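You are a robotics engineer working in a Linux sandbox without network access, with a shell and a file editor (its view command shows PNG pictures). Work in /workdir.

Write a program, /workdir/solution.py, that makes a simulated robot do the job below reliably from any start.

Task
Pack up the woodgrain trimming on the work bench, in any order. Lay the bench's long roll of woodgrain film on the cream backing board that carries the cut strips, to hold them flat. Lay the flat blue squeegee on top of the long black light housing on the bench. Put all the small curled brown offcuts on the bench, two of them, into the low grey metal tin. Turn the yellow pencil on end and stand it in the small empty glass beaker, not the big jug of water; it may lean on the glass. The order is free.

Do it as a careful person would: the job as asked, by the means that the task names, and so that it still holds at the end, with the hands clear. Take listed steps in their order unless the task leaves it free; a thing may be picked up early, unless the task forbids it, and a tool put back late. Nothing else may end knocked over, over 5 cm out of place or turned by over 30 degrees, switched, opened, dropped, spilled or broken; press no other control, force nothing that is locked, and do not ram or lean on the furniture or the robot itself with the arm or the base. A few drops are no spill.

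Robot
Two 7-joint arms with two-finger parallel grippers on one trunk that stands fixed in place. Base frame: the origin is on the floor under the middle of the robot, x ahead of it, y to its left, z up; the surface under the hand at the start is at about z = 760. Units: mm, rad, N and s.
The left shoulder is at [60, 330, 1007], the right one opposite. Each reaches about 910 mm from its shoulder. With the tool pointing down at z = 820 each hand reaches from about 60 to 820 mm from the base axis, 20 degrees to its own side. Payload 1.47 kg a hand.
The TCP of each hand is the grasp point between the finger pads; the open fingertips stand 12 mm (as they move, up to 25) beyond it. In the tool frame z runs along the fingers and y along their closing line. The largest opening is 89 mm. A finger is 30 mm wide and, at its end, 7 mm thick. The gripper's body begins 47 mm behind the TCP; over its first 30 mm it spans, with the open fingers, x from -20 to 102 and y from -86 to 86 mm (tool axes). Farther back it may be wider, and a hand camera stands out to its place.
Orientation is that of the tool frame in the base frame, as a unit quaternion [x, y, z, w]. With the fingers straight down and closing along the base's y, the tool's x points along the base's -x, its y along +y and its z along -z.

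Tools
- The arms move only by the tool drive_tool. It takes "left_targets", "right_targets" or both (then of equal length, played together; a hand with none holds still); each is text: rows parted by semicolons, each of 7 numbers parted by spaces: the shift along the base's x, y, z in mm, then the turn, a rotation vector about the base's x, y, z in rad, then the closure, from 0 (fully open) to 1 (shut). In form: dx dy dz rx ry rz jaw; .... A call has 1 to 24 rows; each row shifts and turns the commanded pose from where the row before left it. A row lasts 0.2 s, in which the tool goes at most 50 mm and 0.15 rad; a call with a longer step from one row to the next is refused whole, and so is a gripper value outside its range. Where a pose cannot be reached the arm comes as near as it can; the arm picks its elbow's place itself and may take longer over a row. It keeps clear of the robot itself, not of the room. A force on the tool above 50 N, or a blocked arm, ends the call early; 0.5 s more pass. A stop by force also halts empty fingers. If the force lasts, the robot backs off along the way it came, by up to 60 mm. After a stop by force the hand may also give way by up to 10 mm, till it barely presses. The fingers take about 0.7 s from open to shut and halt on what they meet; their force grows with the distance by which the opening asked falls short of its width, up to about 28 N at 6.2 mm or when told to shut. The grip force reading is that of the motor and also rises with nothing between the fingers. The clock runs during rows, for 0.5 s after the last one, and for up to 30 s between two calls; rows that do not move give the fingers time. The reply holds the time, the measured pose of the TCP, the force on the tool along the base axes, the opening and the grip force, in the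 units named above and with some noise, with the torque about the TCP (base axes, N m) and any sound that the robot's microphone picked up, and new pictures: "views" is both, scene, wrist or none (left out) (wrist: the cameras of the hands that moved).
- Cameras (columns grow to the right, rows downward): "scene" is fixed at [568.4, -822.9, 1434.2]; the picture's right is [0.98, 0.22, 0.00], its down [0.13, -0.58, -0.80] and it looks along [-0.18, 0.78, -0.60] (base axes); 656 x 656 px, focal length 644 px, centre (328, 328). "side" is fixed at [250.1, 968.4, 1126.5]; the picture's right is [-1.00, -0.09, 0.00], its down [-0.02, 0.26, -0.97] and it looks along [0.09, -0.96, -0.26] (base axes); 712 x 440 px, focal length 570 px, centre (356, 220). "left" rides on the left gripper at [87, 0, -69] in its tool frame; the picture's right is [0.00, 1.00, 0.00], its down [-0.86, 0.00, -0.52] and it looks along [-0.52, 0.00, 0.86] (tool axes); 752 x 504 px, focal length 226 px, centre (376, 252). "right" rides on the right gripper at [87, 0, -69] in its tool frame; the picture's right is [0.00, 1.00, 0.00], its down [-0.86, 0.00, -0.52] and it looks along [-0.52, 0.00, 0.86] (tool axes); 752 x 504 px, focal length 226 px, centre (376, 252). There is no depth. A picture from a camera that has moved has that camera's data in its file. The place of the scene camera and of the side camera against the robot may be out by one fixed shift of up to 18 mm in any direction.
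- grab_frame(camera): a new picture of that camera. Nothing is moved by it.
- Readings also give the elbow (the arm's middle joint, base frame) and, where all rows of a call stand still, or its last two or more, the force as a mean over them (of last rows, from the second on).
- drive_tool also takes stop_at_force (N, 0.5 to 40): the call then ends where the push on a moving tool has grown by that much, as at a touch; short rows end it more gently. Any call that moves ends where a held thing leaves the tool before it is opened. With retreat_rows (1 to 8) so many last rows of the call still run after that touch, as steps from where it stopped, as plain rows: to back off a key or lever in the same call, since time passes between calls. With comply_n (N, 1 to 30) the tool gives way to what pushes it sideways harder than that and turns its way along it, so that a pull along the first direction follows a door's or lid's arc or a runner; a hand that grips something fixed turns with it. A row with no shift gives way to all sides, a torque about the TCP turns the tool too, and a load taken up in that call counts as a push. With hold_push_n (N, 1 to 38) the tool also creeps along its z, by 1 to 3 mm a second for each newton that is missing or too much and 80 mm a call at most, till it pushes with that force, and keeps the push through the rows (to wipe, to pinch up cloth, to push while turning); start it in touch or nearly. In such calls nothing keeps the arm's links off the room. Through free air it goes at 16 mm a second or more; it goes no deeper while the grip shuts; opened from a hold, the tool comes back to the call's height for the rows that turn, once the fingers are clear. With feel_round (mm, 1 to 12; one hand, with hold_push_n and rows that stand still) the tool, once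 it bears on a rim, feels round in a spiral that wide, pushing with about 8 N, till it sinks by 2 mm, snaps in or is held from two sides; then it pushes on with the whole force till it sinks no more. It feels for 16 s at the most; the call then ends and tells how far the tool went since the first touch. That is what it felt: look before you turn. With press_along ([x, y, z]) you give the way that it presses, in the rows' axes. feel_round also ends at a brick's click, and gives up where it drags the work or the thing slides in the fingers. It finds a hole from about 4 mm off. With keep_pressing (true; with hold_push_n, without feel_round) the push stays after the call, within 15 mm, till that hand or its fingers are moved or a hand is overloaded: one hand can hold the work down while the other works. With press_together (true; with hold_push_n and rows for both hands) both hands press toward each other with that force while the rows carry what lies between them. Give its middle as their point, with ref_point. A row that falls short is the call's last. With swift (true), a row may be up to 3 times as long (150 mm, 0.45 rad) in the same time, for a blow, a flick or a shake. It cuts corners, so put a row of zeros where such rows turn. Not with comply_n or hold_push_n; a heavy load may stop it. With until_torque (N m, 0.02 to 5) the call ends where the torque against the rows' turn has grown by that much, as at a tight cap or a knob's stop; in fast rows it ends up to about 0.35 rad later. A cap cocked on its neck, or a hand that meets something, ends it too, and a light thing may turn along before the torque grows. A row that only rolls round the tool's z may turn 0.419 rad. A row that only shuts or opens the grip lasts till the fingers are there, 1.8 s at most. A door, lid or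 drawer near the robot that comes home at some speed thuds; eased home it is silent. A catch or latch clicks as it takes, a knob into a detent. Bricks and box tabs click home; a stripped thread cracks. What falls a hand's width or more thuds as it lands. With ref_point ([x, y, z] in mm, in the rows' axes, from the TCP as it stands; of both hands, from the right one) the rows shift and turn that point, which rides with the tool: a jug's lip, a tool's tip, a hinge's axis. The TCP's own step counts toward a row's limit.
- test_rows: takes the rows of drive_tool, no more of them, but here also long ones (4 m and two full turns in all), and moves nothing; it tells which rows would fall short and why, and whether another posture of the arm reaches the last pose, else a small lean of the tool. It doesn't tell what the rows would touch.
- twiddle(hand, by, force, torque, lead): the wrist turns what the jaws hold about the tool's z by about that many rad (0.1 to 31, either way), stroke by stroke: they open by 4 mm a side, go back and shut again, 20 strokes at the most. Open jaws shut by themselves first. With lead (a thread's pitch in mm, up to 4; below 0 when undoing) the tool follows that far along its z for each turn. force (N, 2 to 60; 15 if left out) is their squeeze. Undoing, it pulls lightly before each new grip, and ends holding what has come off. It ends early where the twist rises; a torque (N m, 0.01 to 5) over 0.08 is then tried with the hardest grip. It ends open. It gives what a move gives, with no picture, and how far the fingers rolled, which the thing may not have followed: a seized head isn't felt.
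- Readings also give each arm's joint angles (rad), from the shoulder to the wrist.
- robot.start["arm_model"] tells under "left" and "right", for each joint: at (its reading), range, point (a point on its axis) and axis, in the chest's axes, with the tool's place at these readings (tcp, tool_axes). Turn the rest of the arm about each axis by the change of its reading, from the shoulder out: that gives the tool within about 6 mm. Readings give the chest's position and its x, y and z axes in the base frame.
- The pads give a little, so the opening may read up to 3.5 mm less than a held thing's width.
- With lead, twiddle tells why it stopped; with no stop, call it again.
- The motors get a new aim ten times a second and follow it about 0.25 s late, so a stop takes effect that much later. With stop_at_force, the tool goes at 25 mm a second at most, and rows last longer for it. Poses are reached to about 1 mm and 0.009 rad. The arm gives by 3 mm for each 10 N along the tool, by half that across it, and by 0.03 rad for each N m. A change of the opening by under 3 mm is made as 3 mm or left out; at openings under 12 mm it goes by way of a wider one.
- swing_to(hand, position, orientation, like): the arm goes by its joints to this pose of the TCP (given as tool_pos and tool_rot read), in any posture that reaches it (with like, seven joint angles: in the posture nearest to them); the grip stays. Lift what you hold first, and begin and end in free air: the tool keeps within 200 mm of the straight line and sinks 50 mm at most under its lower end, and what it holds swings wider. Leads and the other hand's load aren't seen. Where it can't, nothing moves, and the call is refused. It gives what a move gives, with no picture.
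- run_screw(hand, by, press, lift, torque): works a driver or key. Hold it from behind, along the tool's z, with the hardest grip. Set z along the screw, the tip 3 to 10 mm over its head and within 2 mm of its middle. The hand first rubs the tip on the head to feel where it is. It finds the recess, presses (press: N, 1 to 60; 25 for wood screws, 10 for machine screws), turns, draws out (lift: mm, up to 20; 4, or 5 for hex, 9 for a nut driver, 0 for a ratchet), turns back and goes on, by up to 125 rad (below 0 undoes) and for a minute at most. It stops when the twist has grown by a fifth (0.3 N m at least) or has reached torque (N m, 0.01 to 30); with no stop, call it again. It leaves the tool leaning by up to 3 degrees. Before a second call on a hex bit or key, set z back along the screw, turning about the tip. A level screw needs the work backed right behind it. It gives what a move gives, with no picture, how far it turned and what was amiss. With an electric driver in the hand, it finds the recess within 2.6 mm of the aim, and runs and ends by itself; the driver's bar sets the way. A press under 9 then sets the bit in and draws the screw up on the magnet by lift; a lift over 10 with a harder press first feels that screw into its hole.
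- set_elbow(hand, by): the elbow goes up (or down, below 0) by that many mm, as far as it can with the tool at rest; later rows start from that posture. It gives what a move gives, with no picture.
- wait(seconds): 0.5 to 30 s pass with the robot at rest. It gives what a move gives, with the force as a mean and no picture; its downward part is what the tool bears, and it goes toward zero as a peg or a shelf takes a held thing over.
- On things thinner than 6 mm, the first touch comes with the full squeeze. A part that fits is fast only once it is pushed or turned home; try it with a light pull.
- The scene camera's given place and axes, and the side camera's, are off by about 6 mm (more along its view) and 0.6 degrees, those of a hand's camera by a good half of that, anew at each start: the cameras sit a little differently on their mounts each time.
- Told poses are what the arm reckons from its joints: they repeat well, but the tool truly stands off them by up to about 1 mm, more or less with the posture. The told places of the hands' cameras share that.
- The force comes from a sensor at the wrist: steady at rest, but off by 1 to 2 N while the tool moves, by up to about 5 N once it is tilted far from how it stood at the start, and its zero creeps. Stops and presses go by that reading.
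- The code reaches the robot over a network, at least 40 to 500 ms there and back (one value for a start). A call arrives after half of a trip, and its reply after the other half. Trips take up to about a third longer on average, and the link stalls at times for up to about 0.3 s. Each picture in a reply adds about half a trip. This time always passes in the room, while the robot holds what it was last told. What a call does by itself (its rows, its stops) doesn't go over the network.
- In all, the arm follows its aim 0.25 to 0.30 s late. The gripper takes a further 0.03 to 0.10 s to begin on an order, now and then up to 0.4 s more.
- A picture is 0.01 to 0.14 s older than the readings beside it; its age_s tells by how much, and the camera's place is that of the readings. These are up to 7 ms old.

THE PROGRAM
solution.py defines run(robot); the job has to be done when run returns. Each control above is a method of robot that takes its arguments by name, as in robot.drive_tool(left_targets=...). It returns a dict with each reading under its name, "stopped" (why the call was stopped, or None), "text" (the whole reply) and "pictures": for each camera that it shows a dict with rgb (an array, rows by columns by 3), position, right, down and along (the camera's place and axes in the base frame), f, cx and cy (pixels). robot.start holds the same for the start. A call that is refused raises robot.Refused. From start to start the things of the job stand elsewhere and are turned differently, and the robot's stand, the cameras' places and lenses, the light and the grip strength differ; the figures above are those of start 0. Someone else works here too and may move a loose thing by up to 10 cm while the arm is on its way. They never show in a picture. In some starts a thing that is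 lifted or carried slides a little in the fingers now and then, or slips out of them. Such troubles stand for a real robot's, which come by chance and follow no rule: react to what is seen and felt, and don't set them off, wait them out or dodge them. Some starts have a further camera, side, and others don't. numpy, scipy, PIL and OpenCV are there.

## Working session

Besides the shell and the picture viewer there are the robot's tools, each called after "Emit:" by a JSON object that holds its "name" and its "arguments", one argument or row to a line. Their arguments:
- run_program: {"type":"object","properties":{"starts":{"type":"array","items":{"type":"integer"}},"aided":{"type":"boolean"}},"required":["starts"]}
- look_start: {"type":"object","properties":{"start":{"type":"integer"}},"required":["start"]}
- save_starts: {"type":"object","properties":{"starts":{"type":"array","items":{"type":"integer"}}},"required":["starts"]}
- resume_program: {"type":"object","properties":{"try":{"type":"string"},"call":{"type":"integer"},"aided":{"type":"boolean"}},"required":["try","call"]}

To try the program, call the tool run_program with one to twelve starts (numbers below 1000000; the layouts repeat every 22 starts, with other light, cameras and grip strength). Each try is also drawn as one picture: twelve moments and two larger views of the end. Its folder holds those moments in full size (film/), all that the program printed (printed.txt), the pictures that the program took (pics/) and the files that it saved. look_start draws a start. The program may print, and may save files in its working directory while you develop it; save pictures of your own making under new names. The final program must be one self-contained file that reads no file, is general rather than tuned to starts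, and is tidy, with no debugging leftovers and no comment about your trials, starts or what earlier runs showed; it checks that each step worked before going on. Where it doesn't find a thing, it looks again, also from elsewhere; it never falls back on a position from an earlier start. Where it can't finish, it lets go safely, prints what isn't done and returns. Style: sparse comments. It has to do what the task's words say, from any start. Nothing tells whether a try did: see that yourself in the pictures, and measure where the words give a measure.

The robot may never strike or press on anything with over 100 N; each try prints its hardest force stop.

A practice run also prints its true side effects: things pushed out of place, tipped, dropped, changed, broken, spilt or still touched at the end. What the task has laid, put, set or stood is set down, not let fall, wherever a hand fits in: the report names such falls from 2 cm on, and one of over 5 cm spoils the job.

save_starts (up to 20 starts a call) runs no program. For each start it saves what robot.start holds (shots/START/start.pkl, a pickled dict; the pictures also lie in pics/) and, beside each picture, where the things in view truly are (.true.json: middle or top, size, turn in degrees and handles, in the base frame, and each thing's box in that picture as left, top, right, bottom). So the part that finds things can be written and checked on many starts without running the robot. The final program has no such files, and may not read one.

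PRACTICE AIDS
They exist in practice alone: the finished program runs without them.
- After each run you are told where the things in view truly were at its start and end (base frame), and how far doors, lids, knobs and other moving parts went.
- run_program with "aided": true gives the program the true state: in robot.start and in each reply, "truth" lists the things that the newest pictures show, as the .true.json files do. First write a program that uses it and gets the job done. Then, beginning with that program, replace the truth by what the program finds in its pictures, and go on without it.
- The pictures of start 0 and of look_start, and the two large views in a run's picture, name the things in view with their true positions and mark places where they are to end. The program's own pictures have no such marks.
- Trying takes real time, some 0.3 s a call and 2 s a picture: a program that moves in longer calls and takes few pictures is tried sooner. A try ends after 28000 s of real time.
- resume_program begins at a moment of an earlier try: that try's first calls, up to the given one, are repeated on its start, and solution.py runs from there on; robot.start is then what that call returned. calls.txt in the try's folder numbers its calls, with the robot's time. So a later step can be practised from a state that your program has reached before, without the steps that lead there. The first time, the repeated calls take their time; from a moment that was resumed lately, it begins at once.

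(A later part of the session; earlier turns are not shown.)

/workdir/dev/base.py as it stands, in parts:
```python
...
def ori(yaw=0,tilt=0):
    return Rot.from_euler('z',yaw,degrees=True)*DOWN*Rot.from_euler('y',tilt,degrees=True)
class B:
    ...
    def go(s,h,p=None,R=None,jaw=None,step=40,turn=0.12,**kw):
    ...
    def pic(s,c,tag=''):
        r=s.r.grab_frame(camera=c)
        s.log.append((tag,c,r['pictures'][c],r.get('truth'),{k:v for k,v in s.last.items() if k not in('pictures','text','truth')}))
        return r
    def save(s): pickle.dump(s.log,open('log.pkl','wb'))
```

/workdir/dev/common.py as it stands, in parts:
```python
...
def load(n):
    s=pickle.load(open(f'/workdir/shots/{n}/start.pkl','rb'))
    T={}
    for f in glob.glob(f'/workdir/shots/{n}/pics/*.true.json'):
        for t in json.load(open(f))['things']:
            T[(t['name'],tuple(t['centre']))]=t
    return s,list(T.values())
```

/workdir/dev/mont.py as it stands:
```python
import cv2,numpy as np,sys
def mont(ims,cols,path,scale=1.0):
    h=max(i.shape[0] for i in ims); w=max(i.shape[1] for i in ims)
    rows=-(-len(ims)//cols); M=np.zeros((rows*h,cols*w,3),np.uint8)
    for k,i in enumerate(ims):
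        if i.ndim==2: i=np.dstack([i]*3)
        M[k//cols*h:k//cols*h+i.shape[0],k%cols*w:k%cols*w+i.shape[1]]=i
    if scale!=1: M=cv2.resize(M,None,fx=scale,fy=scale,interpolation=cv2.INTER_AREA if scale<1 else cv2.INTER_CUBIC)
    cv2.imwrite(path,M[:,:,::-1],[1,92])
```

View /workdir/dev/m0.jpg

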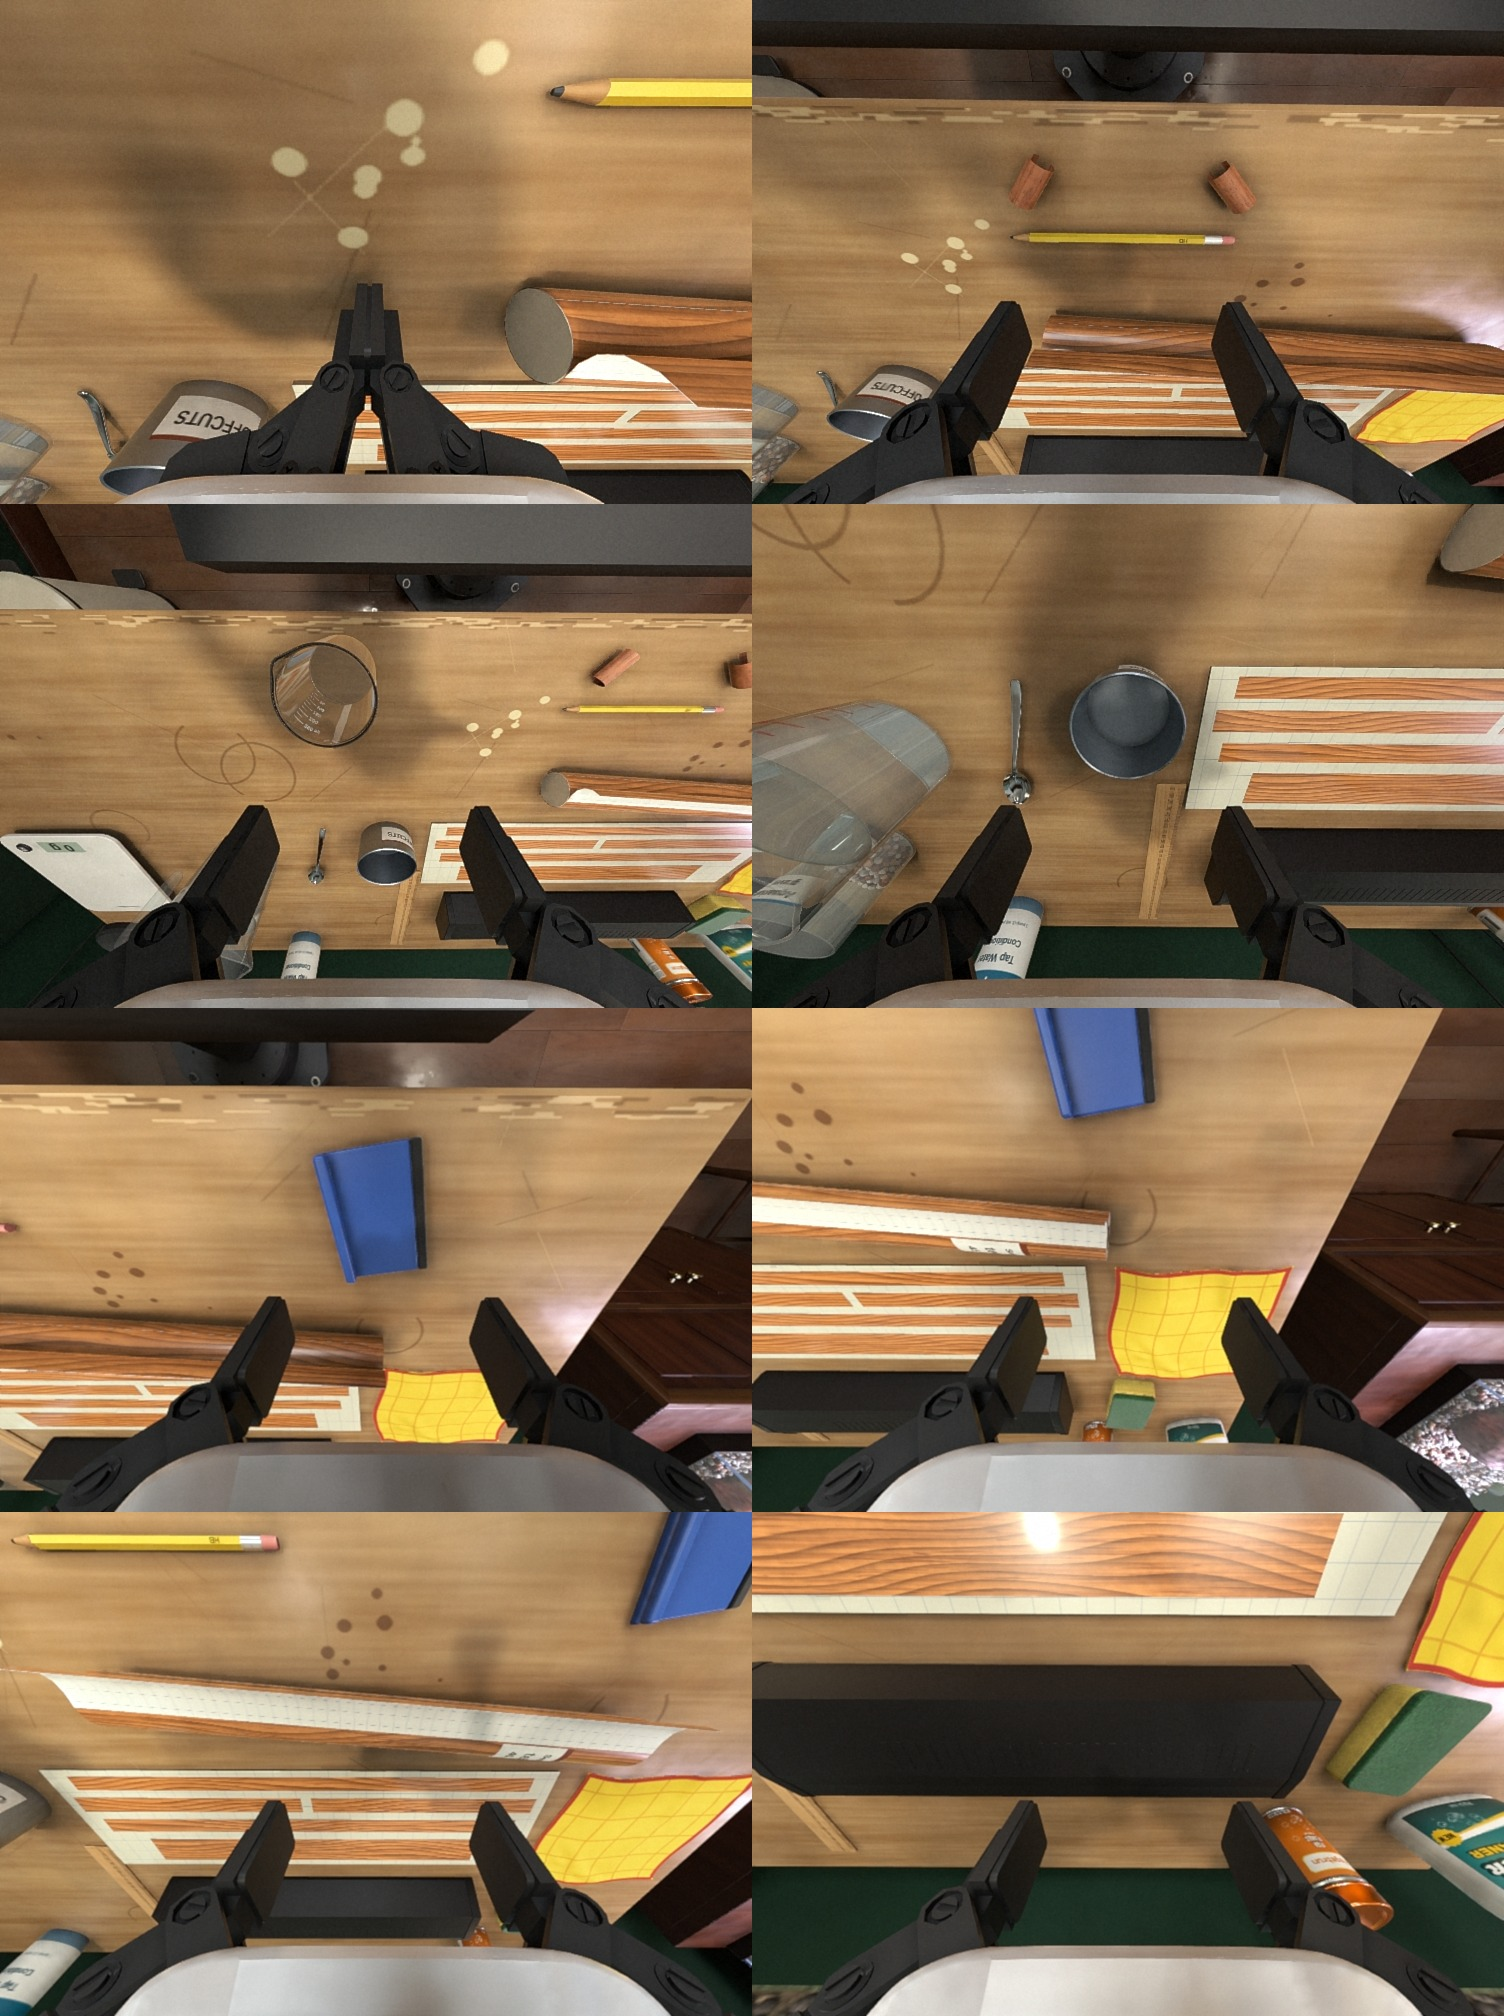

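```bash
cd /workdir && cat dev/base.py > solution.py && cat >> solution.py <<'E'
def run(robot):
    b=B(robot)
    def tr(name,c='scene'):
        r=b.pic(c,name)
        return [(t['centre'],t['yaw'],t['tilt'],t['foot_top_z']) for t in r['truth'] if name in t['name']]
    def rd(h,tag):
        r=robot.wait(seconds=0.5); b.last=r
        print(tag,r['time_s'],r[h+'_tool_pos'],r[h+'_ft_force'],r[h+'_ft_torque'],r[h+'_opening'],r[h+'_gripper_force'],r[h+'_joint angles'])
    # outline of the hand
    b.go('left',[400,150,960],ori(0))
    b.go('right',[400,-130,1000],ori(-90))
    b.go('right',[400,-110,960],ori(-90,90)); b.pic('right','hand')
    b.go('left',[400,150,960],ori(90),jaw=0.8); b.pic('right','hand')
    b.go('right',[380,-150,950],ori(-90,0))
    for t in (0,20,30,45):
        b.go('right',[380,-150,800],ori(-150,t),jaw=0.8)
        b.go('right',[380,-150,765],stop_at_force=2,step=3)
        rd('right','tilt %d'%t)
        b.go('right',[380,-150,810])
    b.go('right',[350,-450,1100],ori(-150,0))
    # roll
    b.go('left',[408,154,900],ori(175),jaw=0)
    b.go('left',[408,154,790]); b.pic('left','roll'); rd('left','open')
    b.go('left',jaw=1); rd('left','shut'); b.pic('left','roll')
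    b.go('left',[408,154,820],step=15); rd('left','lift'); print(tr('roll'))
    b.go('left',[550,70,820],ori(180),step=20); b.pic('left','roll')
    b.go('left',[550,70,780],step=3,stop_at_force=3); rd('left','down'); print(tr('roll'))
    b.go('left',jaw=0); b.go('left',[550,70,900]); rd('left','up'); print(tr('roll','left'))
    robot.wait(seconds=5); print(tr('roll','left'))
    # squeegee
    b.go('left',[280,374,860],ori(99+0,0)); 
    print(robot.test_rows(left_targets='0 0 0 0 0 1.57 0')['text'])
    b.go('left',[280,374,860],ori(9,0)); 
    b.go('left',[280,374,860],ori(9,35)); b.pic('left','sq'); rd('left','above')
    b.go('left',[290,376,790],jaw=0.05); b.go('left',[290,376,786],stop_at_force=3,step=3); b.pic('left','sq')
    b.go('left',jaw=0.3); rd('left','shut'); b.pic('left','sq')
    b.go('left',[290,376,860],step=20); rd('left','lift'); print(tr('squee','side'))
    b.go('left',[450,250,880],ori(160,35),step=25); rd('left','carry');print(tr('squee'))
    b.go('left',[700,70,870],ori(180,35),step=25); rd('left','carry');b.pic('left','sq')
    b.go('left',[714,70,800],step=3,stop_at_force=3); rd('left','down');print(tr('squee'))
    b.go('left',jaw=0); b.go('left',[700,70,920]); print(tr('squee','left'))
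    b.save()
E
```

```text
(no output)
```

Emit:
{"name": "run_program", "arguments": {
  "starts": [0],
  "aided": true
}}

```text
start 0: the program ran to its end; ended at 106 s after 72 calls; force stops 1, the hardest at 54 N; side effects: release board was pushed out of place; picture: runs/004_start0/film.png
truly, at the start (base frame, mm): roll of teak film middle [403.0, 154.0, 794.0], turned 85.0 degrees; waxed backing board middle [550.0, 70.0, 762.0], turned -90.0 degrees; felt-edged squeegee middle [280.0, 374.0, 768.0], turned -171.0 degrees; bare light housing middle [724.0, 70.0, 785.0], turned -90.0 degrees; curled offcut middle [248.0, 73.0, 768.0], turned 134.0 degrees; scrap tin middle [509.0, -279.0, 785.0], turned -126.0 degrees; curled offcut middle [246.0, -62.0, 768.0], turned -127.0 degrees; pencil middle [290.0, 0.0, 764.0], turned -90.0 degrees; lab beaker middle [252.0, -331.0, 807.0], turned 50.0 degrees; narrow woodgrain strip middle [487.0, 70.0, 764.0], turned -90.0 degrees; short woodgrain strip middle [518.0, 207.0, 764.0], turned -90.0 degrees; long woodgrain strip middle [552.0, 70.0, 764.0], turned -90.0 degrees; short woodgrain strip middle [518.0, -67.0, 764.0], turned -90.0 degrees; wide woodgrain strip middle [598.0, 70.0, 764.0], turned -90.0 degrees
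truly, at the end (base frame, mm): roll of teak film middle [498.0, 98.0, 792.0], turned 90.0 degrees; waxed backing board middle [599.0, 53.0, 762.0], turned -91.0 degrees; felt-edged squeegee middle [718.0, 69.0, 817.0], turned 0.0 degrees; bare light housing middle [739.0, 68.0, 785.0], turned -91.0 degrees; curled offcut middle [248.0, 73.0, 768.0], turned 134.0 degrees; scrap tin middle [509.0, -279.0, 785.0], turned -126.0 degrees; curled offcut middle [246.0, -62.0, 768.0], turned -127.0 degrees; pencil middle [290.0, 0.0, 764.0], turned -90.0 degrees; lab beaker middle [252.0, -331.0, 807.0], turned 50.0 degrees; wide woodgrain strip middle [647.0, 53.0, 764.0], turned -91.0 degrees; long woodgrain strip middle [601.0, 53.0, 764.0], turned -91.0 degrees; narrow woodgrain strip middle [536.0, 54.0, 764.0], turned -91.0 degrees; short woodgrain strip middle [568.0, 191.0, 764.0], turned -91.0 degrees; short woodgrain strip middle [565.0, -83.0, 764.0], turned -91.0 degrees; lid middle [850.0, 340.0, 864.0], turned -90.0 degrees; fish flakes middle [850.0, 340.0, 815.0], turned -90.0 degrees
tilt 45 36.5 [379.4, -149.6, 788.4] [-0.9, -2.7, -0.4] [0.3, -0.13, 0.19] 17.5 0.0 [0.559, 0.38, -0.063, 3.037, -0.038, -1.061, 0.019]
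open 46.2 [418.7, 148.3, 814.4] [-0.1, 0.8, 42.0] [-0.06, -0.07, -0.01] 90.1 3.8 [0.634, 0.03, -0.168, 2.517, 0.019, 0.559, 0.365]
shut 48.5 [418.6, 148.2, 814.6] [0.0, -0.5, 41.9] [0.06, -0.08, 0.0] 90.1 27.0 [0.635, 0.028, -0.168, 2.52, 0.014, 0.553, 0.372]
lift 51.5 [406.5, 154.1, 819.2] [-3.7, 0.3, 43.2] [0.34, -0.05, 0.05] 78.5 24.4 [0.637, -0.017, -0.164, 2.552, -0.023, 0.579, 0.403]
[([403.0, 151.0, 792.0], 84.0, 18, [752.0, 833.0])]
STOP stopped in row 7 (left hand): the force on the tool passed its limit at 54 N (the readings are from after the stop); the commanded pose is now the measured one
STOP stopped in row 2 (left hand): the force on the tool changed by as much as was asked; the commanded pose now lies on the row's line, as far along as the tool got
down 56.1 [501.4, 104.1, 827.6] [-0.3, -0.2, 0.4] [0.04, -0.01, 0.0] 0.0 22.8 [0.679, 0.279, -0.209, 2.128, 0.075, 0.733, 0.408]
[([498.0, 99.0, 792.0], 90.0, 18, [752.0, 833.0])]
up 60.3 [549.4, 70.0, 899.8] [-0.1, -0.1, 0.2] [0.01, -0.01, 0.01] 88.4 0.0 [0.668, 0.342, -0.199, 1.805, 0.072, 0.993, 0.429]
[([498.0, 98.0, 792.0], 90.0, 18, [752.0, 833.0])]
[([498.0, 98.0, 792.0], 90.0, 18, [752.0, 833.0])]
every row is in reach
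above 77.0 [280.0, 374.3, 859.9] [0.4, 0.3, 0.5] [-0.03, 0.01, 0.01] 88.4 0.0 [1.141, -0.476, -1.292, 2.508, -0.353, 1.438, -2.782]
shut 83.2 [290.0, 376.1, 786.0] [0.5, 0.5, 0.0] [-0.07, 0.04, 0.03] 70.0 27.2 [1.573, -0.49, -1.785, 2.519, -0.464, 1.229, -2.745]
lift 86.0 [290.1, 375.6, 860.0] [0.6, 0.3, -0.1] [-0.04, 0.05, 0.01] 70.0 27.4 [1.22, -0.49, -1.361, 2.471, -0.368, 1.449, -2.768]
[([280.0, 374.0, 842.0], -171.0, 0, [834.0, 850.0])]
carry 92.5 [450.4, 250.6, 880.1] [-0.5, -0.6, -0.8] [0.06, -0.07, 0.06] 70.0 27.5 [0.595, -0.321, -0.3, 2.906, 0.609, -0.08, -0.696]
[([460.0, 247.0, 862.0], -20.0, 0, [854.0, 870.0])]
carry 98.3 [700.3, 69.6, 869.0] [-0.7, -0.2, -0.7] [0.02, -0.12, 0.02] 70.0 27.5 [0.271, 0.578, 0.147, 1.733, -0.887, 0.38, 1.127]
STOP stopped in row 14 (left hand): the force on the tool changed by as much as was asked; the commanded pose now lies on the row's line, as far along as the tool got
down 103.2 [707.6, 69.5, 835.4] [-0.3, -0.3, 0.6] [0.03, -0.04, 0.05] 70.0 27.0 [0.302, 0.66, 0.096, 1.695, -0.932, 0.332, 1.182]
[([718.0, 69.0, 817.0], 0.0, 1, [809.0, 826.0])]
[([718.0, 69.0, 817.0], 0.0, 0, [809.0, 825.0])]
```

```bash
cd /workdir/dev; head -8 ../runs/004_start0/printed.txt | cut -c1-200; python3 -c "
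import pickle
from mont import *
L=pickle.load(open('../runs/004_start0/log.pkl','rb'))
print([(i,l[0],l[1]) for i,l in enumerate(L)])
mont([L[i][2]['rgb'] for i in (0,1,2,3,5,7)],2,'m0.jpg')
"
```

```text
STOP stopped in row 7 (right hand): the force on the tool changed by as much as was asked; the commanded pose now lies on the row's line, as far along as the tool got
tilt 0 21.6 [380.1, -149.6, 785.5] [-0.1, -0.6, 0.1] [0.09, -0.02, 0.0] 17.5 0.1 [0.524, 0.035, -0.01, 2.616, -0.003, 0.496, -0.01]
STOP stopped in row 6 (right hand): the force on the tool changed by as much as was asked; the commanded pose now lies on the row's line, as far along as the tool got
tilt 20 26.6 [380.0, -150.1, 789.0] [-0.5, -1.6, -0.2] [0.25, -0.08, 0.07] 17.5 0.1 [0.606, -0.04, -0.075, 2.897, 0.08, -0.065, -0.075]
STOP stopped in row 6 (right hand): the force on the tool changed by as much as was asked; the commanded pose now lies on the row's line, as far along as the tool got
tilt 30 31.5 [379.8, -149.4, 789.4] [-0.7, -2.0, 0.0] [0.28, -0.09, 0.1] 17.5 0.1 [0.565, 0.037, -0.068, 2.99, -0.038, -0.401, 0.014]
STOP stopped in row 6 (right hand): the force on the tool changed by as much as was asked; the commanded pose now lies on the row's line, as far along as the tool got
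tilt 45 36.5 [379.4, -149.6, 788.4] [-0.9, -2.7, -0.4] [0.3, -0.13, 0.19] 17.5 0.0 [0.559, 0.38, -0.063, 3.037, -0.038, -1.061, 0.019]
[(0, 'hand', 'right'), (1, 'hand', 'right'), (2, 'roll', 'left'), (3, 'roll', 'left'), (4, 'roll', 'scene'), (5, 'roll', 'left'), (6, 'roll', 'scene'), (7, 'roll', 'left'), (8, 'roll', 'left'), (9, 'sq', 'left'), (10, 'sq', 'left'), (11, 'sq', 'left'), (12, 'squee', 'side'), (13, 'squee', 'scene'), (14, 'sq', 'left'), (15, 'squee', 'scene'), (16, 'squee', 'left')]
```

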